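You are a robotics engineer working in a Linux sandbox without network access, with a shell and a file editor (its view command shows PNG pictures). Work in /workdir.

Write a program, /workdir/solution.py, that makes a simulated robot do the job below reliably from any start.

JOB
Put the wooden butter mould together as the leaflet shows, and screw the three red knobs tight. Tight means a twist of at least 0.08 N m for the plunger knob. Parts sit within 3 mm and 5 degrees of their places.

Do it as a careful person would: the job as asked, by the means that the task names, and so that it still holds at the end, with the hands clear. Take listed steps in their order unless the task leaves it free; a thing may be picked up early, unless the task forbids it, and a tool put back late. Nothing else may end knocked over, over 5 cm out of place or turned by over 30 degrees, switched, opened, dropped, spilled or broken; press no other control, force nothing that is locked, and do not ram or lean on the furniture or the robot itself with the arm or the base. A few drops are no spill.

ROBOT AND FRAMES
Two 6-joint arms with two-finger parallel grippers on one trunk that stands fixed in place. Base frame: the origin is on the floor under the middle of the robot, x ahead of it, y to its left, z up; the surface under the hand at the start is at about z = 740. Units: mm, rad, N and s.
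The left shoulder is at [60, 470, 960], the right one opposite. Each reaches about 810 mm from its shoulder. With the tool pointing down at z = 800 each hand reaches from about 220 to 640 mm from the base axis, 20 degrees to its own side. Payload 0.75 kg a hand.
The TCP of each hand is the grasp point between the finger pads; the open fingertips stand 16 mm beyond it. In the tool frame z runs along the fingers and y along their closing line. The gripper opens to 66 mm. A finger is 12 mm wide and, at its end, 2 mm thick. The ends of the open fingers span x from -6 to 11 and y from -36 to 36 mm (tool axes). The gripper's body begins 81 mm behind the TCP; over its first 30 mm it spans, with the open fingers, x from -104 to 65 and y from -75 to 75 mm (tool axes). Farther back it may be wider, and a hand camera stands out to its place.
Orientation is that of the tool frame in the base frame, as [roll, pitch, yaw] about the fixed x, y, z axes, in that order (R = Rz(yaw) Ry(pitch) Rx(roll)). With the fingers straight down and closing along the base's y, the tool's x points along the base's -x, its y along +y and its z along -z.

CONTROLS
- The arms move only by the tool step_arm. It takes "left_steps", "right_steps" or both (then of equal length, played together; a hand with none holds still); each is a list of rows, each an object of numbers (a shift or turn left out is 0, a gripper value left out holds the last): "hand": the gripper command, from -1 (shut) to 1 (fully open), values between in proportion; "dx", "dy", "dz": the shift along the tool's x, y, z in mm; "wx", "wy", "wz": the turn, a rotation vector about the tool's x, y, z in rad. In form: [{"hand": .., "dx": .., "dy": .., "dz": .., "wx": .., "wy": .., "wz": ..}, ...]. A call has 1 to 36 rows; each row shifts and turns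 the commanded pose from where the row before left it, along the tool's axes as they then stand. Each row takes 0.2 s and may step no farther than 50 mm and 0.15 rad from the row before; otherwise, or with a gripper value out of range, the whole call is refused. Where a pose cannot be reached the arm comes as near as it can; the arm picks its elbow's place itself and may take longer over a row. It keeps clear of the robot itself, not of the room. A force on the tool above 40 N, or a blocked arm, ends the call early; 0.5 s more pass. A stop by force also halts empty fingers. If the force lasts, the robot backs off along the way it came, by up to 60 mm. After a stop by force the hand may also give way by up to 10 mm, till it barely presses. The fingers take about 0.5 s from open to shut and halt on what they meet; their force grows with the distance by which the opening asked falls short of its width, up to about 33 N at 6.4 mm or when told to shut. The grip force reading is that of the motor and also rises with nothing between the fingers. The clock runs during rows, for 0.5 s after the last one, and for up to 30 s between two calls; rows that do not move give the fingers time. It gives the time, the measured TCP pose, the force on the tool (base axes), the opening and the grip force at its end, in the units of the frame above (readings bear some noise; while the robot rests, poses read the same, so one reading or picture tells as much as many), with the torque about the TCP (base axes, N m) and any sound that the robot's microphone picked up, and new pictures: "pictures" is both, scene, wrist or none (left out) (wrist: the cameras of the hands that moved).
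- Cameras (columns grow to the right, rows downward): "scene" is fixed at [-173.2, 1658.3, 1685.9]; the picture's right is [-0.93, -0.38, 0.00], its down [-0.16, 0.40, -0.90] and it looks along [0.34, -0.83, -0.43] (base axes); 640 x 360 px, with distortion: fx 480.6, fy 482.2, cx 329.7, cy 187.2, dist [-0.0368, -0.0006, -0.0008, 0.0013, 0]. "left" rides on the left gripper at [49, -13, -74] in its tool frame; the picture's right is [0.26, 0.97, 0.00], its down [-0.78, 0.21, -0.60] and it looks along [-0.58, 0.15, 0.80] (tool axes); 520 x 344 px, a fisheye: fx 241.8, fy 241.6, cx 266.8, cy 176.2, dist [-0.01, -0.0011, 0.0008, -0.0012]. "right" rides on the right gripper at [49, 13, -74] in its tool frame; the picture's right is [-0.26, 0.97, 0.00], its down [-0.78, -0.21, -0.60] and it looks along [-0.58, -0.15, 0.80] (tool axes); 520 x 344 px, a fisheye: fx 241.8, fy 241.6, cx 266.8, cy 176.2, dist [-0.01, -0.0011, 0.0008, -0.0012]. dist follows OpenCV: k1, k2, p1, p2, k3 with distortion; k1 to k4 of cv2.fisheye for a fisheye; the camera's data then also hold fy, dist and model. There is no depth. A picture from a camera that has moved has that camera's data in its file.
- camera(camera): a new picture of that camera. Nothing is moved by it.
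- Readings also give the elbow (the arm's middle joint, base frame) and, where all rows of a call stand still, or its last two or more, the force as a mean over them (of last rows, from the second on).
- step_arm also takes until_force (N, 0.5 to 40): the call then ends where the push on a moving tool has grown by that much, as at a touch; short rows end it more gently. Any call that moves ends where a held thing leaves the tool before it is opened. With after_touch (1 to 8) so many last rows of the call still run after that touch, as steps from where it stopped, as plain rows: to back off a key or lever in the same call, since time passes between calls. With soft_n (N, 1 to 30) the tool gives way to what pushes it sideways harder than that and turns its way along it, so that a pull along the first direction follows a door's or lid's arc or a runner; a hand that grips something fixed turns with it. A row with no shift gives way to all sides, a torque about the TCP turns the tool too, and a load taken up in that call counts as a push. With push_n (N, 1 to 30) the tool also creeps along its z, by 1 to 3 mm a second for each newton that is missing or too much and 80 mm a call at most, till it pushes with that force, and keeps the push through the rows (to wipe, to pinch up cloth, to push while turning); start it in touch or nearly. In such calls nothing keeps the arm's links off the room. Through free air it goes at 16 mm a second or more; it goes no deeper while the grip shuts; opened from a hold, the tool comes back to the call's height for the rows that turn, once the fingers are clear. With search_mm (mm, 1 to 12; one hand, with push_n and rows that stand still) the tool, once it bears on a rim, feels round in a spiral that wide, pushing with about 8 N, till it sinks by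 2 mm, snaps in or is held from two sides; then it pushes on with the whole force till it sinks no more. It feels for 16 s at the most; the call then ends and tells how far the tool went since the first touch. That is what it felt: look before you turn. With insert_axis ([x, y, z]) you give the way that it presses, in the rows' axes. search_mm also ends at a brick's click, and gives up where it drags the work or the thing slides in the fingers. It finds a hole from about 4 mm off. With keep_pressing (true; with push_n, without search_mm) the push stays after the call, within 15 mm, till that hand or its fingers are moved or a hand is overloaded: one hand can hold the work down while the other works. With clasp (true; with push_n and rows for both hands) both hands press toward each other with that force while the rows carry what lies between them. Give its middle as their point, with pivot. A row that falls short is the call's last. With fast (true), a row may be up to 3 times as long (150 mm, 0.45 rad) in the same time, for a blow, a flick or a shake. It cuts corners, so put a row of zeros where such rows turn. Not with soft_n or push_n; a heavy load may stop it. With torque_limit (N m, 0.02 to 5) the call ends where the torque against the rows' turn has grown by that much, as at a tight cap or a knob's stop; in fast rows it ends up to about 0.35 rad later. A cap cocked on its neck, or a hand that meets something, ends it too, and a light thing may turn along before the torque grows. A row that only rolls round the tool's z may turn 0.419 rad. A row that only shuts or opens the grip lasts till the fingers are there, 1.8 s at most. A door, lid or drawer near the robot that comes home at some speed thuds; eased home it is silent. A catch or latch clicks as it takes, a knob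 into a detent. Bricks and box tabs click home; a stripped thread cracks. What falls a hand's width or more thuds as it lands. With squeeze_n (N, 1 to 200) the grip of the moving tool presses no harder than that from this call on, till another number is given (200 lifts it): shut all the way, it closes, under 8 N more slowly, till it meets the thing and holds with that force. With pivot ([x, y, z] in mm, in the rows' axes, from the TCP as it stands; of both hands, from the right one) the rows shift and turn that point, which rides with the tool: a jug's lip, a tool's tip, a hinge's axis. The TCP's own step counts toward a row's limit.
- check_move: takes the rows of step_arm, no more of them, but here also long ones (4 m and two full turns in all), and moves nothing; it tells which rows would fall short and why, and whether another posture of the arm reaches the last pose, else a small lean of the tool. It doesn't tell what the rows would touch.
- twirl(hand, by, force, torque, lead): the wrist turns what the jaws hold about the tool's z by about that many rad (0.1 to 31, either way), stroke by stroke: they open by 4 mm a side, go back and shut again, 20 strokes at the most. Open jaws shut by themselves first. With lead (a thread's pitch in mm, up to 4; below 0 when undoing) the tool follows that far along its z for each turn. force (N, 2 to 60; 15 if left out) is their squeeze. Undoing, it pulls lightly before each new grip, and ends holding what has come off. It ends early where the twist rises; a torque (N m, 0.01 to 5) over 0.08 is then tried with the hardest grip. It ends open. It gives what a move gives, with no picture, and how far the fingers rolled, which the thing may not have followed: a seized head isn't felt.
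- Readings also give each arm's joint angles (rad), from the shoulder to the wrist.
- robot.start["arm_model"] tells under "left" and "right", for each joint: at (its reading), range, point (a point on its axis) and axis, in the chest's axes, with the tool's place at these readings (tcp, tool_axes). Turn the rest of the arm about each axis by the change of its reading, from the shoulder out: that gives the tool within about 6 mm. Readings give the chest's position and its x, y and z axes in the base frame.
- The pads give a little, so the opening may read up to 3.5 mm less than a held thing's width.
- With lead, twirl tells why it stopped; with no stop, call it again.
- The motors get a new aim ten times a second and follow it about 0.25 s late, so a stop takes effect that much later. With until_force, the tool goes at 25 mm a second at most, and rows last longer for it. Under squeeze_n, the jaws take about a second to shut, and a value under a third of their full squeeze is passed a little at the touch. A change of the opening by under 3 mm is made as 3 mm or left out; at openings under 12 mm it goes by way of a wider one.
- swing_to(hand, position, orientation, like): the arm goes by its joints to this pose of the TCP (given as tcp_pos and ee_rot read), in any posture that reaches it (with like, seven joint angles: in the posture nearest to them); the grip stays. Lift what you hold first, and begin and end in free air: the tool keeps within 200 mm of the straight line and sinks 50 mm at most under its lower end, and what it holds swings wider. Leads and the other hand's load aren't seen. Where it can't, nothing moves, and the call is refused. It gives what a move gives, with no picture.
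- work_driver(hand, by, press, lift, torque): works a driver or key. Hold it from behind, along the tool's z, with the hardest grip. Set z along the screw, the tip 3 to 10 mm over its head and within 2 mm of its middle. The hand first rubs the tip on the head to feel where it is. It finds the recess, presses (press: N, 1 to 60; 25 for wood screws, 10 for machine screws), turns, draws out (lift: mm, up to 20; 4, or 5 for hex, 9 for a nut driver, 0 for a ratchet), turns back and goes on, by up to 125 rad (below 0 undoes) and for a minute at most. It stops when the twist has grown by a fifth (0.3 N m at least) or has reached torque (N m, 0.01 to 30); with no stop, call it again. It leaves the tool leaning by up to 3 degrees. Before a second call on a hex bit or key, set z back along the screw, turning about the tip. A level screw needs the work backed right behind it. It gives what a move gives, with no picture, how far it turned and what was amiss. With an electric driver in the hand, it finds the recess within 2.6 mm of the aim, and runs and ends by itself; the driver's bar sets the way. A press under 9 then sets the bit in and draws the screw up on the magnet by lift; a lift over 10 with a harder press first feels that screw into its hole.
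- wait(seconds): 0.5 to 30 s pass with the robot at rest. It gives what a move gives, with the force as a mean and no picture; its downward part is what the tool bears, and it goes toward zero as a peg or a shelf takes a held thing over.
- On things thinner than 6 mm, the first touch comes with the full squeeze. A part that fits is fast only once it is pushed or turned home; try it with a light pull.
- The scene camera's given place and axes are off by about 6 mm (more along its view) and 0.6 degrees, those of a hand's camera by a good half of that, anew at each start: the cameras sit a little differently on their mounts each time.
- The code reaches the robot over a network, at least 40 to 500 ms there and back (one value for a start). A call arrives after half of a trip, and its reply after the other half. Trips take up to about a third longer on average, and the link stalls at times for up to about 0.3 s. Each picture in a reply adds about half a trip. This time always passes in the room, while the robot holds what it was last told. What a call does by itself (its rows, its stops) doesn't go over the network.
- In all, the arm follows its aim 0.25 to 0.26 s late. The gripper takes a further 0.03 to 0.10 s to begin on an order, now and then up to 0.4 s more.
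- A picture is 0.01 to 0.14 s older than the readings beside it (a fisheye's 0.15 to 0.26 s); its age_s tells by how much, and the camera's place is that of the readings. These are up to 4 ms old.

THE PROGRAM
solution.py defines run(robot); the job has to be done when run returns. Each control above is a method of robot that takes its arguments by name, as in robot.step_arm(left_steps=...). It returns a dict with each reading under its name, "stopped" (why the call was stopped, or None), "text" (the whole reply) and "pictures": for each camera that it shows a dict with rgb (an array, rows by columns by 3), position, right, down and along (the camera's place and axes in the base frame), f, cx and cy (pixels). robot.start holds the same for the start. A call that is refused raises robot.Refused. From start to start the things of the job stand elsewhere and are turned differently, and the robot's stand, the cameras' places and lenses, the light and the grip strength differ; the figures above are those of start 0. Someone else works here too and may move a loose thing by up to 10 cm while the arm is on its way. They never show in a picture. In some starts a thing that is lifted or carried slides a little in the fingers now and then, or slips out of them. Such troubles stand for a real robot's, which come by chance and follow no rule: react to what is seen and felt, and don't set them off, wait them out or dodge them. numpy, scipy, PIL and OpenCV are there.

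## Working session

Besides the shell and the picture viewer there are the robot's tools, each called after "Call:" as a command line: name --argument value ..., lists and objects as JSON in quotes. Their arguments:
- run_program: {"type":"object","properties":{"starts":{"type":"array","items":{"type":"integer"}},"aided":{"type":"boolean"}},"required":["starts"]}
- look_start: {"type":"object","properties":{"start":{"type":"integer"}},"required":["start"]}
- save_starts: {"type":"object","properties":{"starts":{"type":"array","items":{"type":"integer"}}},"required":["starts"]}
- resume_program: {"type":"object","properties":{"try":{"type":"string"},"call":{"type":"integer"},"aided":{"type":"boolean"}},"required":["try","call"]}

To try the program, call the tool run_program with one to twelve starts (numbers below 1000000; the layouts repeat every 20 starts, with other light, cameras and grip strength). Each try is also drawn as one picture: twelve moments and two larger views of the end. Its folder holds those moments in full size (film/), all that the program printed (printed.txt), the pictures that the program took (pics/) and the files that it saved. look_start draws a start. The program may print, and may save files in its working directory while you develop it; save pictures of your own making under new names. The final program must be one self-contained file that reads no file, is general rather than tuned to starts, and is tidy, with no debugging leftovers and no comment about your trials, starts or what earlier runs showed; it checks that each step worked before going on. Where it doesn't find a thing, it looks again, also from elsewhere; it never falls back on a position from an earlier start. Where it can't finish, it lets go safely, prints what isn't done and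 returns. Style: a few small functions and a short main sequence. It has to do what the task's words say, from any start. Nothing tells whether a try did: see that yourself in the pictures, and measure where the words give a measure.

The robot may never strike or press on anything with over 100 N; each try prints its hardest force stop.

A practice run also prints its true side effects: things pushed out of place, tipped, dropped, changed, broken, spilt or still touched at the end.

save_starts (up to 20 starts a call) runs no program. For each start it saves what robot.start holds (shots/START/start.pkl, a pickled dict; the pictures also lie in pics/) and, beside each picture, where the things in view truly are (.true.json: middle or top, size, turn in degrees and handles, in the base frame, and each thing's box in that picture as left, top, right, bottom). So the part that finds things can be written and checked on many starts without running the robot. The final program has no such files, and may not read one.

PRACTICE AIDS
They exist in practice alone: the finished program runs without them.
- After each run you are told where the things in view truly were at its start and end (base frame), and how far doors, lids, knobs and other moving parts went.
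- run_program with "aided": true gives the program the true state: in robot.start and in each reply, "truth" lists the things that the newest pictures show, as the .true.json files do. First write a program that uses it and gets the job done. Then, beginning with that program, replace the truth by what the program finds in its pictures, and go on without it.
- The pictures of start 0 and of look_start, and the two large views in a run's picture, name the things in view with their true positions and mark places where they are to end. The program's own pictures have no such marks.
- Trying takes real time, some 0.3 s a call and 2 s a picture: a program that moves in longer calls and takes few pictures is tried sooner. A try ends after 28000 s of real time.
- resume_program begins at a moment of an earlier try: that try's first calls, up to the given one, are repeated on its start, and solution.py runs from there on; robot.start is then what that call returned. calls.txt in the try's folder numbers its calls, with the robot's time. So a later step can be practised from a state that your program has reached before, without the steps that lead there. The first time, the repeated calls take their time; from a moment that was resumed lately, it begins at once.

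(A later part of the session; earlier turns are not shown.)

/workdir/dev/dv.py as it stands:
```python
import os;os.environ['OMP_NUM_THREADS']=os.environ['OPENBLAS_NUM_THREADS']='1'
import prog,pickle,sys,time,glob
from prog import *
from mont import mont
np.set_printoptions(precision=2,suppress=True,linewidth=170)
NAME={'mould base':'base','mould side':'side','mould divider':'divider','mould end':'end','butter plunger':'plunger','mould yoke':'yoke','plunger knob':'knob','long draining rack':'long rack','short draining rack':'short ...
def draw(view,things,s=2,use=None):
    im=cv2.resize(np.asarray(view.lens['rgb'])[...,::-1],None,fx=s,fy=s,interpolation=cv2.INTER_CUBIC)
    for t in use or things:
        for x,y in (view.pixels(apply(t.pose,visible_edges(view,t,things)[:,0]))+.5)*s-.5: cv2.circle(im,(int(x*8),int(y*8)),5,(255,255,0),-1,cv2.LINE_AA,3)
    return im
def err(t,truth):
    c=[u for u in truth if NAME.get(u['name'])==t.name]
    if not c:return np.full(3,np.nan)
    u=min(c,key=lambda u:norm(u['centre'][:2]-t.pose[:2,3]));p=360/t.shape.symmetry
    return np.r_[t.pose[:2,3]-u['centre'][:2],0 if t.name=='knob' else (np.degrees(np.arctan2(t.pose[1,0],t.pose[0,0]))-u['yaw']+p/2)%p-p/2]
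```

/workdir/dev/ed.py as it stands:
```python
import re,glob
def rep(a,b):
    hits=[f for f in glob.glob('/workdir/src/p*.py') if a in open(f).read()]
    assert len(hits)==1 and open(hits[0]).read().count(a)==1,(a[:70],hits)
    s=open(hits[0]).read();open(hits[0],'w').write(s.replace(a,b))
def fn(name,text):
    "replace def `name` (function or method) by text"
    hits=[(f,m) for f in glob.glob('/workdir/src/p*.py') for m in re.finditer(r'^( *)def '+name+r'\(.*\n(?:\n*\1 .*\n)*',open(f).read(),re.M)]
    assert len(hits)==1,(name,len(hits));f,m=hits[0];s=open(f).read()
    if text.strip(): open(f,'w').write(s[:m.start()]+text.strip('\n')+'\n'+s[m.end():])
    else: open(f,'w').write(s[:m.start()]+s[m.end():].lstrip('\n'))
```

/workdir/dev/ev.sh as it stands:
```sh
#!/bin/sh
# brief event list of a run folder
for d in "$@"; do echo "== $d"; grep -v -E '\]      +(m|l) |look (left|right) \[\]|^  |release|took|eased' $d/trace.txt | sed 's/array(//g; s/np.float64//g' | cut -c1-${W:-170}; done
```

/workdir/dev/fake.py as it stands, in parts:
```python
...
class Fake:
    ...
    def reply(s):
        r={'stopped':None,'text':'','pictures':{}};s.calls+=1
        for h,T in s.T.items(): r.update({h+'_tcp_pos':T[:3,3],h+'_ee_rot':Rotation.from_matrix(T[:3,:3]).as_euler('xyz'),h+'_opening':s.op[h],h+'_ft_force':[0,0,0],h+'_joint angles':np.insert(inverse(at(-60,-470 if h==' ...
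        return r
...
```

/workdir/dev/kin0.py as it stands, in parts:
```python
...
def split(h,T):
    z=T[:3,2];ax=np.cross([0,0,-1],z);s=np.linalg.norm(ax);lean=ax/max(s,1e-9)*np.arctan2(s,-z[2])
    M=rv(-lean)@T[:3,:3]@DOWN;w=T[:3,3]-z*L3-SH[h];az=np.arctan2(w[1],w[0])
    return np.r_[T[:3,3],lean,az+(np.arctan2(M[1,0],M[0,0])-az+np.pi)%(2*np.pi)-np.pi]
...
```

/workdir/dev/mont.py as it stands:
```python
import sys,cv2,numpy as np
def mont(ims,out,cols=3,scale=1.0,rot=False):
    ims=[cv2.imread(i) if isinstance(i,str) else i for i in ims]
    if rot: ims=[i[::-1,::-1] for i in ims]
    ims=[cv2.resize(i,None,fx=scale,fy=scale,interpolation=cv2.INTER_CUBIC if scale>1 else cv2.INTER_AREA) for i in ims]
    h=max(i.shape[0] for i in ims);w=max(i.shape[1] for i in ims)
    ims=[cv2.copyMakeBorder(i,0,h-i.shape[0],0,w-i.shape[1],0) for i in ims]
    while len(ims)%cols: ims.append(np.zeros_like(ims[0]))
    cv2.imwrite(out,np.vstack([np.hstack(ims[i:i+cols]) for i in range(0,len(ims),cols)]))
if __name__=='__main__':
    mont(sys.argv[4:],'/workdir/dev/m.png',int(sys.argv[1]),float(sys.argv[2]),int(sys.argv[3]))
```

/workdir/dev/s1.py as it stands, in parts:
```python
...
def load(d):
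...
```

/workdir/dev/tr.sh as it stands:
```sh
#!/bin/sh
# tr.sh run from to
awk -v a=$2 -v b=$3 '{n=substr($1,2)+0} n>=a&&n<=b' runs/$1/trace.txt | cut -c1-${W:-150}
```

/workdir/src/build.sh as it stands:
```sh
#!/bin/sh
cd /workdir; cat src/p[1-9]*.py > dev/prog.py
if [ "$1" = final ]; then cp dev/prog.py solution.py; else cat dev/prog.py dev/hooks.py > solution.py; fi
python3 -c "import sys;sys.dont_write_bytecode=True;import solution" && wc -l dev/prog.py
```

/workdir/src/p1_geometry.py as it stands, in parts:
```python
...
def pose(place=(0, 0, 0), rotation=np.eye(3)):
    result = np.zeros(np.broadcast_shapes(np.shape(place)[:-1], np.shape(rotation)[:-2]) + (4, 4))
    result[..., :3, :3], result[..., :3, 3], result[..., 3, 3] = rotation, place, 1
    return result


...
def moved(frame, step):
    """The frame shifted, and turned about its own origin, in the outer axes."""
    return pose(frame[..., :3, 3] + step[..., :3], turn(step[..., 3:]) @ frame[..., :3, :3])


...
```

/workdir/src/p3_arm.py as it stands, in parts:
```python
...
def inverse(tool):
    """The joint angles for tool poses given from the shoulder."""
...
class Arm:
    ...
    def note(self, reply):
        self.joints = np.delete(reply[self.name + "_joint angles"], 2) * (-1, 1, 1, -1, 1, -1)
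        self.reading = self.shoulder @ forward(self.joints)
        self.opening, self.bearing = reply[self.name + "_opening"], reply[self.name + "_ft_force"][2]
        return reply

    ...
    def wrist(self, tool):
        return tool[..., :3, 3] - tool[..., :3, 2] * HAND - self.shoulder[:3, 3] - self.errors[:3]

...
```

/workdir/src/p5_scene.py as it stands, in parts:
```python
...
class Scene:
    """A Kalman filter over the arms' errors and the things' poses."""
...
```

Call:
run_program --starts '[7,13,0,4]' --aided true

```text
start 7: the program ran to its end; ended at 98 s after 34 calls; force stops 0; side effects: none; picture: runs/015_start7/film.png
truly, at the start (base frame, mm): mould base middle [396.0, 61.0, 751.0], turned -91.0 degrees; mould side middle [413.0, 386.0, 776.0], turned -89.0 degrees; mould side middle [455.0, 387.0, 776.0], turned -89.0 degrees; mould divider middle [428.0, -168.0, 772.0], turned -101.0 degrees; mould divider middle [472.0, -176.0, 772.0], turned -101.0 degrees; mould end middle [515.0, -184.0, 788.0], turned -101.0 degrees; mould end middle [558.0, -192.0, 788.0], turned -101.0 degrees; butter plunger middle [733.0, 487.0, 785.0], turned 16.0 degrees; butter plunger middle [533.0, 354.0, 785.0], turned -90.0 degrees; butter plunger middle [607.0, 423.0, 785.0], turned -44.0 degrees; mould yoke middle [564.0, 178.0, 746.0], turned -79.0 degrees; plunger knob middle [663.0, -277.0, 753.0], turned -9.0 degrees; plunger knob middle [532.0, -302.0, 753.0], turned -96.0 degrees; plunger knob middle [367.0, -211.0, 753.0], turned 3.0 degrees; short draining rack middle [493.0, -180.0, 750.0], turned -101.0 degrees; long draining rack middle [434.0, 386.0, 750.0], turned -89.0 degrees
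truly, at the end (base frame, mm): mould base middle [396.0, 61.0, 751.0], turned -91.0 degrees; mould side middle [413.0, 386.0, 776.0], turned -89.0 degrees; mould side middle [455.0, 387.0, 776.0], turned -89.0 degrees; mould divider middle [428.0, -168.0, 772.0], turned -101.0 degrees; mould divider middle [472.0, -176.0, 772.0], turned -101.0 degrees; mould end middle [515.0, -184.0, 788.0], turned -101.0 degrees; mould end middle [558.0, -192.0, 788.0], turned -101.0 degrees; butter plunger middle [733.0, 487.0, 785.0], turned 16.0 degrees; butter plunger middle [533.0, 354.0, 785.0], turned -90.0 degrees; butter plunger middle [607.0, 423.0, 785.0], turned -44.0 degrees; mould yoke middle [564.0, 178.0, 746.0], turned -79.0 degrees; plunger knob middle [663.0, -277.0, 753.0], turned -9.0 degrees; plunger knob middle [532.0, -302.0, 753.0], turned -96.0 degrees; plunger knob middle [367.0, -211.0, 753.0], turned 3.0 degrees; long draining rack middle [434.0, 386.0, 750.0], turned -89.0 degrees; short draining rack middle [493.0, -180.0, 750.0], turned -101.0 degrees

start 13: the program ran to its end; ended at 98 s after 34 calls; force stops 0; side effects: none; picture: runs/015_start13/film.png
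truly, at the start (base frame, mm): mould base middle [416.0, 64.0, 751.0], turned 130.0 degrees; mould side middle [488.0, 365.0, 776.0], turned -94.0 degrees; mould side middle [529.0, 362.0, 776.0], turned -94.0 degrees; mould divider middle [380.0, -182.0, 772.0], turned -92.0 degrees; mould divider middle [424.0, -183.0, 772.0], turned -92.0 degrees; mould end middle [468.0, -184.0, 788.0], turned -92.0 degrees; mould end middle [512.0, -186.0, 788.0], turned -92.0 degrees; butter plunger middle [776.0, 367.0, 785.0], turned -169.0 degrees; butter plunger middle [392.0, 428.0, 785.0], turned 6.0 degrees; butter plunger middle [634.0, 313.0, 785.0], turned 175.0 degrees; mould yoke middle [625.0, 39.0, 746.0], turned -98.0 degrees; plunger knob middle [619.0, -248.0, 753.0], turned -95.0 degrees; plunger knob middle [467.0, -432.0, 753.0], turned 121.0 degrees; plunger knob middle [275.0, -232.0, 753.0], turned 46.0 degrees; short draining rack middle [446.0, -184.0, 750.0], turned -92.0 degrees
truly, at the end (base frame, mm): mould base middle [416.0, 64.0, 751.0], turned 130.0 degrees; mould side middle [488.0, 365.0, 776.0], turned -94.0 degrees; mould side middle [529.0, 362.0, 776.0], turned -94.0 degrees; mould divider middle [380.0, -182.0, 772.0], turned -92.0 degrees; mould divider middle [424.0, -183.0, 772.0], turned -92.0 degrees; mould end middle [468.0, -184.0, 788.0], turned -92.0 degrees; mould end middle [512.0, -186.0, 788.0], turned -92.0 degrees; butter plunger middle [776.0, 367.0, 785.0], turned -169.0 degrees; butter plunger middle [392.0, 428.0, 785.0], turned 6.0 degrees; butter plunger middle [634.0, 313.0, 785.0], turned 175.0 degrees; mould yoke middle [625.0, 39.0, 746.0], turned -98.0 degrees; plunger knob middle [619.0, -248.0, 753.0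], turned -95.0 degrees; plunger knob middle [467.0, -432.0, 753.0], turned 121.0 degrees; plunger knob middle [275.0, -232.0, 753.0], turned 46.0 degrees; long draining rack middle [508.0, 363.0, 750.0], turned -94.0 degrees; short draining rack middle [446.0, -184.0, 750.0], turned -92.0 degrees

start 0: the program ran to its end; ended at 96 s after 34 calls; force stops 0; side effects: none; picture: runs/015_start0/film.png
truly, at the start (base frame, mm): mould base middle [441.0, 52.0, 751.0], turned -115.0 degrees; mould side middle [506.0, 407.0, 776.0], turned -92.0 degrees; mould side middle [548.0, 406.0, 776.0], turned -92.0 degrees; mould divider middle [454.0, -195.0, 772.0], turned -90.0 degrees; mould divider middle [498.0, -195.0, 772.0], turned -90.0 degrees; mould end middle [542.0, -195.0, 788.0], turned -90.0 degrees; mould end middle [586.0, -195.0, 788.0], turned -90.0 degrees; butter plunger middle [776.0, 238.0, 785.0], turned 130.0 degrees; butter plunger middle [744.0, 402.0, 785.0], turned 43.0 degrees; butter plunger middle [265.0, 278.0, 785.0], turned 157.0 degrees; mould yoke middle [636.0, 101.0, 746.0], turned 80.0 degrees; plunger knob middle [325.0, -223.0, 753.0], turned 53.0 degrees; plunger knob middle [404.0, -339.0, 753.0], turned 37.0 degrees; plunger knob middle [654.0, -72.0, 753.0], turned 169.0 degrees; short draining rack middle [520.0, -195.0, 750.0], turned -90.0 degrees
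truly, at the end (base frame, mm): mould base middle [441.0, 52.0, 751.0], turned -115.0 degrees; mould side middle [506.0, 407.0, 776.0], turned -92.0 degrees; mould side middle [548.0, 406.0, 776.0], turned -92.0 degrees; mould divider middle [454.0, -195.0, 772.0], turned -90.0 degrees; mould divider middle [498.0, -195.0, 772.0], turned -90.0 degrees; mould end middle [542.0, -195.0, 788.0], turned -90.0 degrees; mould end middle [586.0, -195.0, 788.0], turned -90.0 degrees; butter plunger middle [776.0, 238.0, 785.0], turned 130.0 degrees; butter plunger middle [744.0, 402.0, 785.0], turned 43.0 degrees; butter plunger middle [265.0, 278.0, 785.0], turned 157.0 degrees; mould yoke middle [636.0, 101.0, 746.0], turned 80.0 degrees; plunger knob middle [325.0, -223.0, 753.0], turned 53.0 degrees; plunger knob middle [404.0, -339.0, 753.0], turned 37.0 degrees; plunger knob middle [654.0, -72.0, 753.0], turned 169.0 degrees; short draining rack middle [520.0, -195.0, 750.0], turned -90.0 degrees; long draining rack middle [527.0, 406.0, 750.0], turned -92.0 degrees

start 4: the program ran to its end; ended at 92 s after 34 calls; force stops 0; side effects: none; picture: runs/015_start4/film.png
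truly, at the start (base frame, mm): mould base middle [404.0, 17.0, 751.0], turned -15.0 degrees; mould side middle [450.0, 398.0, 776.0], turned -90.0 degrees; mould side middle [492.0, 398.0, 776.0], turned -90.0 degrees; mould divider middle [329.0, -217.0, 772.0], turned -86.0 degrees; mould divider middle [373.0, -214.0, 772.0], turned -86.0 degrees; mould end middle [417.0, -211.0, 788.0], turned -86.0 degrees; mould end middle [461.0, -208.0, 788.0], turned -86.0 degrees; butter plunger middle [595.0, 565.0, 785.0], turned -72.0 degrees; butter plunger middle [645.0, -24.0, 785.0], turned -17.0 degrees; butter plunger middle [760.0, 430.0, 785.0], turned 135.0 degrees; mould yoke middle [480.0, 205.0, 746.0], turned 10.0 degrees; plunger knob middle [552.0, -355.0, 753.0], turned -15.0 degrees; plunger knob middle [656.0, -321.0, 753.0], turned 113.0 degrees; plunger knob middle [565.0, -162.0, 753.0], turned 39.0 degrees; short draining rack middle [395.0, -213.0, 750.0], turned -86.0 degrees; long draining rack middle [471.0, 398.0, 750.0], turned -90.0 degrees
truly, at the end (base frame, mm): mould base middle [404.0, 17.0, 751.0], turned -15.0 degrees; mould side middle [450.0, 398.0, 776.0], turned -90.0 degrees; mould side middle [492.0, 398.0, 776.0], turned -90.0 degrees; mould divider middle [329.0, -217.0, 772.0], turned -86.0 degrees; mould divider middle [373.0, -214.0, 772.0], turned -86.0 degrees; mould end middle [417.0, -211.0, 788.0], turned -86.0 degrees; mould end middle [461.0, -208.0, 788.0], turned -86.0 degrees; butter plunger middle [595.0, 565.0, 785.0], turned -72.0 degrees; butter plunger middle [645.0, -24.0, 785.0], turned -17.0 degrees; butter plunger middle [760.0, 430.0, 785.0], turned 135.0 degrees; mould yoke middle [480.0, 205.0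, 746.0], turned 10.0 degrees; plunger knob middle [552.0, -355.0, 753.0], turned -15.0 degrees; plunger knob middle [656.0, -321.0, 753.0], turned 113.0 degrees; plunger knob middle [565.0, -162.0, 753.0], turned 39.0 degrees; long draining rack middle [471.0, 398.0, 750.0], turned -90.0 degrees; short draining rack middle [395.0, -213.0, 750.0], turned -86.0 degrees
```

```bash
cd /workdir; W=230 dev/ev.sh runs/015_start{7,13,0,4} | grep -v -E 'sits.*True|\] map' | sed -E "s/ +/ /g; s/\.[0-9]+([], ])/\1/g; s/'//g"
```

```text
== runs/015_start7
[34 t98] TEXT step_arm None [right hand out of reach, approached as far as the arm can: row 8 (row 8: joint 6 at its end (1 is at the shoulder); short by 25 mm and 0 rad)]
[34 t98] Traceback (most recent call last):
<run_path>.Mishap: the right arm stopped: out of reach

[34 t98] cpu 1.164007111
== runs/015_start13
[34 t98] TEXT step_arm None [right hand out of reach, approached as far as the arm can: row 8 (row 8: joint 6 at its end (1 is at the shoulder); short by 25 mm and 0 rad)]
[34 t98] Traceback (most recent call last):
<run_path>.Mishap: the right arm stopped: out of reach

[34 t98] cpu 1.134694984
== runs/015_start0
[34 t96] TEXT step_arm None [right hand out of reach, approached as far as the arm can: row 8 (row 8: joint 6 at its end (1 is at the shoulder); short by 26 mm and 0 rad)]
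[34 t96] Traceback (most recent call last):
<run_path>.Mishap: the right arm stopped: out of reach

[34 t96] cpu 1.10188051
== runs/015_start4
[34 t92] TEXT step_arm None [right hand out of reach, approached as far as the arm can: row 8 (row 8: joint 6 at its end (1 is at the shoulder); short by 26 mm and 0 rad)]
[34 t92] Traceback (most recent call last):
<run_path>.Mishap: the right arm stopped: out of reach

[34 t92] cpu 1.131821887
```

```bash
cd /workdir/dev; python3 - <<'E'
from dv import *
L=pickle.load(open('../runs/015_start7/log.pkl','rb'))
class R: start=L[0][2]
s=Scene(R);arm=s.arms[1]
for i,(n,kw,r) in enumerate(L[1:],1):
    if n=='swing_to' and kw['hand']=='right': arm.aim=pose(kw['position'],Rotation.from_euler('xyz',kw['orientation']).as_matrix())
    for w in kw.get('right_steps',[]):
        arm.aim=arm.aim@moved(pose(),np.array([w.get(k,0) for k in('dx','dy','dz','wx','wy','wz')],float))
        if i==34:print(arm.aim[:3,3],inverse(inv(arm.shoulder)@arm.aim),norm(arm.wrist(arm.aim)))
    if i>30:print(i,r['right_joint angles'],r['right_tcp_pos'])
print([j['range'] for j in L[0][2]['arm_model']['right']['joints']] if 'joints' in L[0][2]['arm_model']['right'] else L[0][2]['arm_model']['right'].keys())
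E
```

```text
31 [0.089, 0.091, 0.0, 1.874, -0.124, 1.199, 0.199] [420.1, -460.9, 939.7]
32 [0.422, 0.691, 0.0, 0.967, -0.002, 1.487, -1.674] [548.8, -251.0, 928.0]
33 [0.422, 0.693, 0.0, 0.962, -0.002, 1.491, -1.676] [549.2, -250.8, 928.3]
[ 551.03 -277.23  935.17] [ 0.37  0.64  1.03 -0.    1.46 -1.87] 554.1652547873626
[ 550.96 -306.57  936.21] [ 0.32  0.6   1.1  -0.    1.43 -2.06] 545.0316921318669
[ 550.89 -335.91  937.25] [ 0.27  0.56  1.16 -0.    1.41 -2.25] 537.21906686982
[ 550.83 -365.25  938.29] [ 0.21  0.53  1.2  -0.01  1.4  -2.45] 530.7899897537972
[ 550.76 -394.59  939.33] [ 0.16  0.51  1.24 -0.01  1.38 -2.64] 525.8030882904108
[ 550.69 -423.93  940.37] [ 0.1   0.5   1.26 -0.01  1.37 -2.84] 522.3109519416532
[ 550.62 -453.27  941.41] [ 0.04  0.49  1.27 -0.01  1.37 -3.04] 520.358050364459
[ 550.56 -482.61  942.44] [-0.02  0.48  1.27 -0.01  1.37  3.05] 519.9787784494241
[ 550.49 -511.95  943.48] [-0.08  0.49  1.27 -0.01  1.37  2.85] 521.1957892736629
[ 550.42 -541.29  944.52] [-0.14  0.5   1.25 -0.01  1.37  2.65] 524.0187614347183
[ 550.36 -570.63  945.56] [-0.2   0.51  1.22 -0.01  1.38  2.45] 528.4437104347279
[ 550.29 -599.97  946.6 ] [-0.26  0.53  1.18 -0.01  1.4   2.26] 534.4528998327644
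[ 550.22 -629.31  947.64] [-0.31  0.56  1.12 -0.    1.42  2.06] 542.0153460401159
[ 550.15 -658.65  948.68] [-0.37  0.6   1.05  0.    1.45  1.87] 551.0878520356666
[ 550.09 -687.99  949.72] [-0.42  0.65  0.96  0.    1.49  1.67] 561.6164598901793
[ 550.53 -674.81  949.87] [-0.4   0.62  1.02  0.01  1.46  1.6 ] 555.5762657625568
[ 550.98 -661.64  950.04] [-0.38  0.59  1.06  0.01  1.43  1.52] 549.7863630493778
[ 551.43 -648.48  950.24] [-0.35  0.57  1.11  0.01  1.4   1.44] 544.2544009524687
[ 551.88 -635.31  950.46] [-0.33  0.55  1.14  0.02  1.38  1.36] 538.9880828674873
[ 552.33 -622.15  950.71] [-0.31  0.52  1.18  0.02  1.36  1.28] 533.995098473114
[ 552.77 -608.99  950.98] [-0.28  0.5   1.21  0.02  1.33  1.21] 529.2830634231046
[ 553.22 -595.83  951.27] [-0.26  0.49  1.24  0.02  1.31  1.13] 524.8594622736099
[ 553.67 -582.67  951.59] [-0.23  0.47  1.27  0.02  1.29  1.06] 520.731592608746
[ 554.13 -569.51  951.93] [-0.21  0.45  1.29  0.02  1.28  0.98] 516.9065095138025
[ 554.58 -556.36  952.29] [-0.18  0.44  1.32  0.02  1.26  0.91] 513.3909702100913
[ 555.03 -543.2   952.68] [-0.15  0.43  1.34  0.02  1.24  0.84] 510.1913790709008
[ 555.48 -530.05  953.09] [-0.13  0.42  1.35  0.02  1.23  0.76] 507.31373350200056
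[ 555.85 -517.65  953.52] [-0.1   0.41  1.37  0.01  1.21  0.69] 504.76357134751623
[ 556.32 -504.49  953.99] [-0.07  0.4   1.38  0.01  1.2   0.62] 502.5459205986306
[ 556.8  -491.34  954.47] [-0.05  0.39  1.39  0.01  1.18  0.55] 500.665252250517
[ 557.27 -478.19  954.99] [-0.02  0.39  1.4   0.    1.17  0.48] 499.1254371777688
[ 557.74 -465.05  955.52] [ 0.01  0.38  1.41 -0.    1.16  0.41] 497.92970788316023
[ 558.22 -451.9   956.09] [ 0.04  0.38  1.41 -0.01  1.15  0.34] 497.0806259210169
[ 558.69 -438.75  956.67] [ 0.07  0.37  1.42 -0.01  1.14  0.27] 496.580055707431
[ 559.17 -425.6   957.29] [ 0.1   0.37  1.42 -0.02  1.13  0.2 ] 496.4291453087295
[ 559.64 -412.46  957.92] [ 0.12  0.37  1.42 -0.03  1.12  0.13] 496.62831465213634
34 [0.035, 0.529, 0.0, 1.279, -0.012, 1.367, -3.051] [547.5, -455.0, 918.7]
dict_keys(['at', 'range', 'point', 'axis', 'slides', 'tcp', 'tool_axes'])
```

```bash
cd /workdir/src; PYTHONPATH=../dev python3 - <<'E'
from ed import *
rep('2) * (-1, 1, 1, -1, 1, -1)','2) * (-self.side, 1, 1, -self.side, 1, -self.side)')
s=open('/workdir/dev/fake.py').read()
s=s.replace("*(-1,1,1,-1,1,-1)","*((-1,1,1,-1,1,-1) if h=='left' else 1)")
open('/workdir/dev/fake.py','w').write(s)
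E
./build.sh; cat > ../dev/e.sh <<'E'
#!/bin/sh
cd /workdir; W=${W:-200} dev/ev.sh "$@" | grep -v -E 'sits.*True|\] map|^$' | sed -E "s/ +/ /g; /take/s/\.[0-9]*([], ])/\1/g; s/'//g; s/ ,/,/g"
E
chmod +x ../dev/e.sh; cd ../dev; python3 fake.py 7
```

```text
1373 dev/prog.py
7 14 218 1173 baL0~(288,-23,0) siL0 siL0 diR0 diR0 enR5 enR0 plL0 plL10 plL25 yoL0 knR0 knR0 knR15_ knR0
```

Call:
run_program --starts '[7,4]' --aided true

```text
start 7: the program ran to its end; ended at 1015 s after 628 calls; force stops 0; side effects: none; picture: runs/016_start7/film.png
truly, at the start (base frame, mm): mould base middle [396.0, 61.0, 751.0], turned -91.0 degrees; mould side middle [413.0, 386.0, 776.0], turned -89.0 degrees; mould side middle [455.0, 387.0, 776.0], turned -89.0 degrees; mould divider middle [428.0, -168.0, 772.0], turned -101.0 degrees; mould divider middle [472.0, -176.0, 772.0], turned -101.0 degrees; mould end middle [515.0, -184.0, 788.0], turned -101.0 degrees; mould end middle [558.0, -192.0, 788.0], turned -101.0 degrees; butter plunger middle [733.0, 487.0, 785.0], turned 16.0 degrees; butter plunger middle [533.0, 354.0, 785.0], turned -90.0 degrees; butter plunger middle [607.0, 423.0, 785.0], turned -44.0 degrees; mould yoke middle [564.0, 178.0, 746.0], turned -79.0 degrees; plunger knob middle [663.0, -277.0, 753.0], turned -9.0 degrees; plunger knob middle [532.0, -302.0, 753.0], turned -96.0 degrees; plunger knob middle [367.0, -211.0, 753.0], turned 3.0 degrees; short draining rack middle [493.0, -180.0, 750.0], turned -101.0 degrees; long draining rack middle [434.0, 386.0, 750.0], turned -89.0 degrees
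truly, at the end (base frame, mm): mould base middle [282.0, -9.0, 751.0], turned -91.0 degrees; mould side middle [313.0, -9.0, 784.0], turned -91.0 degrees; mould side middle [251.0, -7.0, 784.0], turned -92.0 degrees; mould divider middle [282.0, -39.0, 787.0], turned 178.0 degrees; mould divider middle [283.0, 23.0, 787.0], turned 179.0 degrees; mould end middle [280.0, -101.0, 803.0], turned 179.0 degrees; mould end middle [285.0, 84.0, 803.0], turned -1.0 degrees; butter plunger middle [283.0, -8.0, 808.0], turned -1.0 degrees; butter plunger middle [285.0, 54.0, 808.0], turned 178.0 degrees; butter plunger middle [281.0, -70.0, 808.0], turned -93.0 degrees; mould yoke middle [283.0, -8.0, 832.0], turned -92.0 degrees; plunger knob middle [663.0, -277.0, 753.0], turned -9.0 degrees; plunger knob middle [532.0, -302.0, 753.0], turned -96.0 degrees; plunger knob middle [281.0, -70.0, 860.0], turned -147.0 degrees; short draining rack middle [491.0, -180.0, 750.0], turned -101.0 degrees; long draining rack middle [433.0, 386.0, 750.0], turned -89.0 degrees

start 4: the program ran to its end; ended at 420 s after 247 calls; force stops 0; side effects: none; picture: runs/016_start4/film.png
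truly, at the start (base frame, mm): mould base middle [404.0, 17.0, 751.0], turned -15.0 degrees; mould side middle [450.0, 398.0, 776.0], turned -90.0 degrees; mould side middle [492.0, 398.0, 776.0], turned -90.0 degrees; mould divider middle [329.0, -217.0, 772.0], turned -86.0 degrees; mould divider middle [373.0, -214.0, 772.0], turned -86.0 degrees; mould end middle [417.0, -211.0, 788.0], turned -86.0 degrees; mould end middle [461.0, -208.0, 788.0], turned -86.0 degrees; butter plunger middle [595.0, 565.0, 785.0], turned -72.0 degrees; butter plunger middle [645.0, -24.0, 785.0], turned -17.0 degrees; butter plunger middle [760.0, 430.0, 785.0], turned 135.0 degrees; mould yoke middle [480.0, 205.0, 746.0], turned 10.0 degrees; plunger knob middle [552.0, -355.0, 753.0], turned -15.0 degrees; plunger knob middle [656.0, -321.0, 753.0], turned 113.0 degrees; plunger knob middle [565.0, -162.0, 753.0], turned 39.0 degrees; short draining rack middle [395.0, -213.0, 750.0], turned -86.0 degrees; long draining rack middle [471.0, 398.0, 750.0], turned -90.0 degrees
truly, at the end (base frame, mm): mould base middle [346.0, -14.0, 751.0], turned -13.0 degrees; mould side middle [353.0, 16.0, 784.0], turned -13.0 degrees; mould side middle [482.0, 400.0, 776.0], turned -91.0 degrees; mould divider middle [329.0, -217.0, 772.0], turned -86.0 degrees; mould divider middle [373.0, -214.0, 772.0], turned -86.0 degrees; mould end middle [417.0, -211.0, 788.0], turned -86.0 degrees; mould end middle [461.0, -208.0, 788.0], turned -86.0 degrees; butter plunger middle [595.0, 565.0, 785.0], turned -72.0 degrees; butter plunger middle [645.0, -24.0, 785.0], turned -17.0 degrees; butter plunger middle [760.0, 430.0, 785.0], turned 135.0 degrees; mould yoke middle [480.0, 205.0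, 746.0], turned 10.0 degrees; plunger knob middle [656.0, -321.0, 753.0], turned 113.0 degrees; plunger knob middle [565.0, -162.0, 753.0], turned 39.0 degrees; long draining rack middle [468.0, 398.0, 750.0], turned -91.0 degrees; short draining rack middle [395.0, -213.0, 750.0], turned -86.0 degrees
```

```bash
cd /workdir; W=330 dev/e.sh runs/016_start*
```

```text
== runs/016_start4
[36 t74] take (base, left, [401, 12, 740 ]), tilt, 0, goal, [341, -11, 740 ]))
[64 t126] take (side, left, [449, 392, 748 ]), tilt, 0, goal, [346, 12, 756 ]))
[94 t160] BLOCKED 3.1 in 10 Fz 12.0 [-0.13 -0.4 3.06 -0.4 -0. -0.19]
[121 t186] take (side, left, [492, 392, 748 ]), tilt, 0, goal, [332, -48, 756 ]))
[139 t206] TEXT step_arm stopped in row 7 (left hand): the held thing left the tool; the commanded pose is now the measured one [stopped in row 7 (left hand): the held thing left the tool; the commanded pose is now the measured one]
[139 t206] PRINT Trying again: the left arm stopped: stopped in row 7 (left hand): the held thing left the tool; the commanded pose is now the measured one.
[142 t210] locate side
[146 t215] look left [side]
[149 t219] look left [side]
[152 t223] look left [side]
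[189 t303] look left [side]
[192 t307] look left [side]
[195 t312] look left [side]
[198 t321] look left [side]
[201 t325] look left [side]
[204 t329] look left [side]
[241 t412] look left [side]
[244 t416] look left [side]
[247 t420] look left [side]
[247 t420] Traceback (most recent call last):
<run_path>.Unfinished: the side cannot be found
[247 t420] cpu 49.323028887
== runs/016_start7
[36 t78] take (base, left, [397, 62, 740 ]), tilt, 0, goal, [289, -21, 740 ]))
[67 t137] take (side, left, [413, 380, 748 ]), tilt, 0, goal, [314, -18, 756 ]))
[103 t180] take (side, left, [456, 381, 748 ]), tilt, 0, goal, [252, -15, 756 ]))
[142 t226] take (divider, right, [ 431, -174, 748 ]), tilt, 0, goal, [283, -46, 763 ]))
[192 t284] take (divider, right, [ 474, -181, 748 ]), tilt, 0, goal, [285, 16, 763 ]))
[231 t330] take (end, right, [ 517, -189, 748 ]), tilt, 0, goal, [ 282, -108, 763 ]))
[279 t384] take (end, right, [ 560, -197, 748 ]), tilt, 10, goal, [287, 79, 763 ]))
[320 t432] take (plunger, left, [534, 349, 740 ]), tilt, 5, goal, [282, -77, 763 ]))
[325 t444] look left [plunger]
[325 t444] PRINT Trying again: the plunger is not where it was.
[325 t444] locate plunger
[329 t452] look left [plunger]
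[332 t456] look left [plunger]
[335 t460] look left [plunger]
[335 t460] located plunger [ 606.71 341.34 740. -0. -0. -179.13]
[335 t460] take (plunger, left, [609, 418, 740 ]), tilt, 5, goal, [282, -77, 763 ]))
[381 t513] take (plunger, left, [606, 341, 740 ]), tilt, 0, goal, [286, 48, 763 ]))
[430 t570] take (plunger, left, [736, 483, 740 ]), tilt, 30, goal, [590, 510, 740]))
[460 t610] take (plunger, left, [591, 508, 740 ]), tilt, 0, goal, [284, -14, 763 ]))
[501 t660] take (yoke, left, [566, 172, 740 ]), tilt, 0, goal, [284, -14, 826 ]))
[520 t684] TEXT step_arm stopped in row 6 (left hand): the held thing left the tool; the commanded pose is now the measured one [stopped in row 6 (left hand): the held thing left the tool; the commanded pose is now the measured one]
[520 t684] PRINT Trying again: the left arm stopped: stopped in row 6 (left hand): the held thing left the tool; the commanded pose is now the measured one.
[523 t688] locate yoke
[527 t692] look left [yoke]
[530 t696] look left [yoke]
[533 t700] look left [yoke]
[533 t700] located yoke [561.02 174.15 740. -0. 0. 100.41]
[533 t700] take (yoke, left, [561, 174, 740 ]), tilt, 0, goal, [284, -14, 826 ]))
[570 t742] BLOCKED 10.9 in 18 Fz 8.5 [-0.36 -0.83 10.93 -0.45 -0.32 -0.11]
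[584 t757] take (knob, right, [ 370, -216, 740 ]), tilt, 0, goal, [282, -76, 842 ]))
[621 t805] BLOCKED 9.5 in 16 Fz 7.6 [ 0.14 0.85 9.47 -0.01 0.23 0.09]
[621 t805] PRINT knob stops at 9.471809946988742
[622 t874] TEXT twirl None [fingers rolled: 5.061, strokes: 5]
[622 t874] PRINT [ 3.48 4.75 0.3 0.03 0.05 -2.57] 2.8
[623 t944] TEXT twirl None [fingers rolled: 4.241, strokes: 3]
[623 t944] PRINT [ 4.2 3.02 -3.8 0.02 0.04 -2.58] 0.2
[624 t1010] TEXT twirl None [fingers rolled: 7.313, strokes: 6]
[624 t1010] PRINT [ 1.73 4.68 -1.49 0.02 0.03 -2.62] -0.4
[628 t1015] Traceback (most recent call last):
<run_path>.Unfinished: the knob does not sit
[628 t1015] cpu 76.420169107
```

```bash
cd /workdir; dev/tr.sh 016_start7 600 628 | cut -c1-120; python3 - <<'E'
import pickle
L=pickle.load(open('runs/016_start7/log.pkl','rb'))
for i in (621,622,623,624): print([l for l in L[i][2]['text'].split('\n') if not l.startswith(('left','chest','right_elbow'))], [k for k in L[i][2] if not k.startswith(('left','right','chest'))])
print([t for t in L[628][2]['truth'] if 'knob' in t['name']])
L=pickle.load(open('runs/016_start4/log.pkl','rb'));print([t for t in L[149][2]['truth'] if 'side' in t['name'] or 'long' in t['name']])
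E
dev/tr.sh 016_start4 146 152 | head -20; python3 dev/mont.py 2 0.75 0 runs/016_start7/ov_0605.jpg runs/016_start7/ov_0628.jpg runs/016_start4/ov_0149.jpg runs/016_start7/ov_0552.jpg
```

```text
[600 t781]        l [ 0.09  0.25  1.3  -0.   -0.36  0.07] Fz 3.4 lead [ -4.   2.   7.   5.  -5. -13.]
[601 t782]        l [ 0.09  0.25  0.49 -0.   -0.36  0.07] Fz 3.6 lead [ -5.   3.   8.   5.  -7. -14.]
[601 t782]   eased 0.5 in 12 Fz 3.6 [ 0.09  0.25  0.49 -0.   -0.36  0.07]
[602 t783]   took 30.2 [ 0.    0.    0.49 -0.    0.33  0.  ]
[605 t790]   look right []
[605 t790]      m knob True [0.65 0.97 0.93] [ 0.91  0.23 -0.88 -0.28  1.24  0.13]
[605 t790]      m base True [0.66 0.84 4.18] [ 1.95 -0.81  0.    0.    0.   -0.2 ]
[605 t790]      m side True [0.63 0.6  0.92] [-0.86  0.45  0.    0.   -0.   -0.14]
[605 t790]      m side True [0.73 0.8  2.97] [-1.32  1.07  0.    0.    0.    0.01]
[605 t790]      m divider True [0.69 0.81 2.05] [-1.29  0.69  0.   -0.   -0.   -0.04]
[605 t790]      m divider True [0.66 0.84 3.33] [-1.48  1.13  0.   -0.    0.    0.04]
[605 t790]      m end True [0.72 0.94 0.68] [-0.36  0.6   0.   -0.   -0.    0.02]
[605 t790]      m yoke True [0.7  0.99 2.32] [-0.85  0.12 -0.    0.   -0.    0.09]
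[605 t790]      m plunger False [0.35 0.8  0.79] [ 0. -0.  0. -0. -0.  0.]
[606 t792]        l [-1.72  1.15 24.49 -1.23  0.75  0.45] Fz 2.8 lead [-14.  -9.  12.  15.  -7. -16.]
[607 t793]        l [ 0.23  0.33 22.57 -0.95  0.66  0.25] Fz 2.5 lead [-13.  -9.  15.  13. -12. -10.]
[608 t794]        l [ 0.4  -1.43 13.36 -0.25  0.37  0.04] Fz 3.3 lead [-9. -9.  5.  9. -1. -8.]
[609 t795]        l [ 0.11 -1.16 13.09 -0.15  0.43 -0.01] Fz 0.7 lead [-7. -8.  4.  7. -4. -6.]
[610 t796]        l [ 0.06 -1.26 12.63 -0.2   0.46 -0.02] Fz 0.9 lead [-5. -9.  4.  7. -9. -5.]
[611 t796]        l [ 0.83 -0.69 12.65 -0.06  0.26  0.04] Fz 2.2 lead [ -4.  -8.   4.   9. -10.  -3.]
[612 t797]        l [ 0.43 -0.46 12.65 -0.05  0.26 -0.02] Fz 1.2 lead [ -3.  -8.   4.   9. -11.  -3.]
[613 t798]        l [-0.47 -0.2  11.73 -0.15  0.32 -0.02] Fz 1.3 lead [ -3.  -9.   4.   9. -12.  -4.]
[614 t799]        l [-0.46 -0.19 10.82 -0.2   0.35 -0.02] Fz 1.2 lead [ -4.  -7.   6.   9. -16.  -4.]
[615 t800]        l [ 0.03  0.66  9.47 -0.05  0.26 -0.02] Fz 1.6 lead [ -5.  -7.   7.   9. -15.  -5.]
[616 t801]        l [ 0.14  0.85  9.47 -0.    0.24 -0.02] Fz 2.7 lead [ -6.  -7.   8.   9. -13.  -6.]
[617 t802]        l [ 0.14  0.85  9.47 -0.    0.24 -0.02] Fz 2.7 lead [ -7.  -7.   9.   9. -12.  -7.]
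[618 t802]        l [ 0.57  1.61  9.49  0.2   0.12 -0.02] Fz 3.9 lead [-8. -7. 10.  9. -6. -8.]
[619 t803]        l [ 0.36  1.23  9.48  0.1   0.18 -0.02] Fz 2.8 lead [-8. -7. 12.  9. -4. -9.]
[620 t804]        l [ 0.14  0.85  9.47 -0.01  0.23  0.09] Fz 2.9 lead [-9. -7. 14.  9. -3. -7.]
[621 t805]        l [ 0.14  0.85  9.47 -0.01  0.23  0.09] Fz 7.6 lead [-10.  -7.  15.   9.  -2.  -8.]
[621 t805]   BLOCKED 9.5 in 16 Fz 7.6 [ 0.14  0.85  9.47 -0.01  0.23  0.09]
[621 t805] PRINT knob stops at 9.471809946988742
[622 t874]    TEXT twirl None ['fingers rolled: 5.061', 'strokes: 5']
[622 t874] PRINT [ 3.48  4.75  0.3   0.03  0.05 -2.57] 2.8
[623 t944]    TEXT twirl None ['fingers rolled: 4.241', 'strokes: 3']
[623 t944] PRINT [ 4.2   3.02 -3.8   0.02  0.04 -2.58] 0.2
[624 t1010]    TEXT twirl None ['fingers rolled: 7.313', 'strokes: 6']
[624 t1010] PRINT [ 1.73  4.68 -1.49  0.02  0.03 -2.62] -0.4
[624 t1010] release knob
[628 t1015]   look right []
[628 t1015]      m base True [0.69 0.97 1.58] [-1.46  0.43  0.   -0.   -0.    0.04]
[628 t1015]      m side True [0.69 0.98 0.39] [ 0.44 -0.14  0.   -0.    0.    0.25]
[628 t1015]      m side True [0.72 0.9  0.07] [0.01 0.07 0.   0.   0.   0.15]
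[628 t1015]      m divider True [0.73 0.97 1.05] [ 0.33  1.02  0.   -0.    0.   -0.18]
[628 t1015]      m divider True [0.66 0.93 0.13] [-0.05  0.38  0.   -0.    0.   -0.04]
[628 t1015]      m end True [0.59 0.9  0.86] [ 0.51  0.09  0.   -0.    0.    0.31]
[628 t1015]      m yoke True [0.62 0.95 1.03] [ 0.64  0.24  0.    0.   -0.   -0.28]
[628 t1015]      m plunger False [0.66 0.19 0.19] [-0. -0.  0. -0.  0.  0.]
[628 t1015]      m knob False [ 0.45  0.98 16.71] [ 0.  0. -0.  0. -0. -0.]
[628 t1015] Traceback (most recent call last):
[628 t1015] cpu 76.420169107
['time: 804.9', 'right_tcp_pos: [284.4, -75.4, 870.7]', 'right_ee_rot: [3.112, 0.002, -2.185]', 'right_ft_force: [2.3, 5.4, 7.6]', 'right_ft_torque: [-0.11, 0.07, 0.0]', 'right_opening: 30.2', 'right_grasp_force: 32.8', 'right_joint angles: [1.04, 0.45, 0.0, 1.581, 0.033, 1.107, 0.068]', "right joints allow a turn about the tool's z of: [2.967, -3.142]"] ['stopped', 'text', 'time', 'truth', 'pictures']
['time: 874.2', 'right_tcp_pos: [287.1, -73.5, 861.9]', 'right_ee_rot: [-3.11, -0.008, 1.526]', 'right_ft_force: [0.9, 3.2, 2.8]', 'right_mean force: [1.12, 2.62, 2.21]', 'right_ft_torque: [-0.19, 0.07, 0.1]', 'right_opening: 65.9', 'right_grasp_force: 0.1', 'right_joint angles: [1.037, 0.48, 0.0, 1.564, 0.035, 1.105, 2.635]', 'fingers rolled: 5.061', 'strokes: 5'] ['stopped', 'text', 'time', 'fingers rolled', 'strokes', 'truth', 'pictures']
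['time: 943.6', 'right_tcp_pos: [287.6, -75.1, 857.8]', 'right_ee_rot: [-3.103, 0.002, 1.515]', 'right_ft_force: [-0.8, 0.1, 0.2]', 'right_mean force: [-0.42, 0.35, 0.77]', 'right_ft_torque: [0.06, 0.01, 0.03]', 'right_opening: 65.7', 'right_grasp_force: 0.0', 'right_joint angles: [1.033, 0.49, 0.0, 1.562, 0.037, 1.108, 2.642]', 'fingers rolled: 4.241', 'strokes: 3'] ['stopped', 'text', 'time', 'fingers rolled', 'strokes', 'truth', 'pictures']
['time: 1010.0', 'right_tcp_pos: [285.6, -73.2, 860.7]', 'right_ee_rot: [-3.107, 0.009, 1.473]', 'right_ft_force: [-2.1, -2.2, -0.4]', 'right_mean force: [-1.76, -2.85, 0.0]', 'right_ft_torque: [-0.1, -0.03, 0.07]', 'right_opening: 62.8', 'right_grasp_force: 0.0', 'right_joint angles: [1.042, 0.489, 0.0, 1.555, 0.031, 1.119, 2.697]', 'fingers rolled: 7.313', 'strokes: 6'] ['stopped', 'text', 'time', 'fingers rolled', 'strokes', 'truth', 'pictures']
[{'name': 'plunger knob', 'centre': [663.0, -277.0, 753.0], 'size': [32.0, 32.0, 26.0], 'yaw': -9.0, 'tilt': 0, 'foot_top_z': [740.0, 766.0]}, {'name': 'plunger knob', 'centre': [281.0, -70.0, 860.0], 'size': [32.0, 32.0, 26.0], 'yaw': -147.0, 'tilt': 0, 'foot_top_z': [847.0, 873.0]}]
[{'name': 'mould side', 'centre': [353.0, 16.0, 784.0], 'size': [230.0, 12.0, 56.0], 'yaw': -13.0, 'tilt': 0, 'foot_top_z': [756.0, 812.0]}, {'name': 'mould side', 'centre': [482.0, 400.0, 776.0], 'size': [230.0, 12.0, 56.0], 'yaw': -91.0, 'tilt': 19, 'foot_top_z': [748.0, 805.0]}, {'name': 'long draining rack', 'centre': [468.0, 398.0, 750.0], 'size': [260.0, 80.0, 20.0], 'yaw': -91.0, 'tilt': 0, 'foot_top_z': [740.0, 760.0]}]
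[146 t215]   look left ['side']
[149 t219]   look left ['side']
[152 t223]   look left ['side']
[152 t223]      m side False [0.42 0.75 2.36] [ 0.  0.  0.  0.  0. -0.]
[152 t223]      m side False [0.35 0.65 1.36] [ 0.  0.  0.  0. -0.  0.]
[152 t223]      m side False [0.44 0.72 3.1 ] [ 0.  0.  0. -0.  0. -0.]
```

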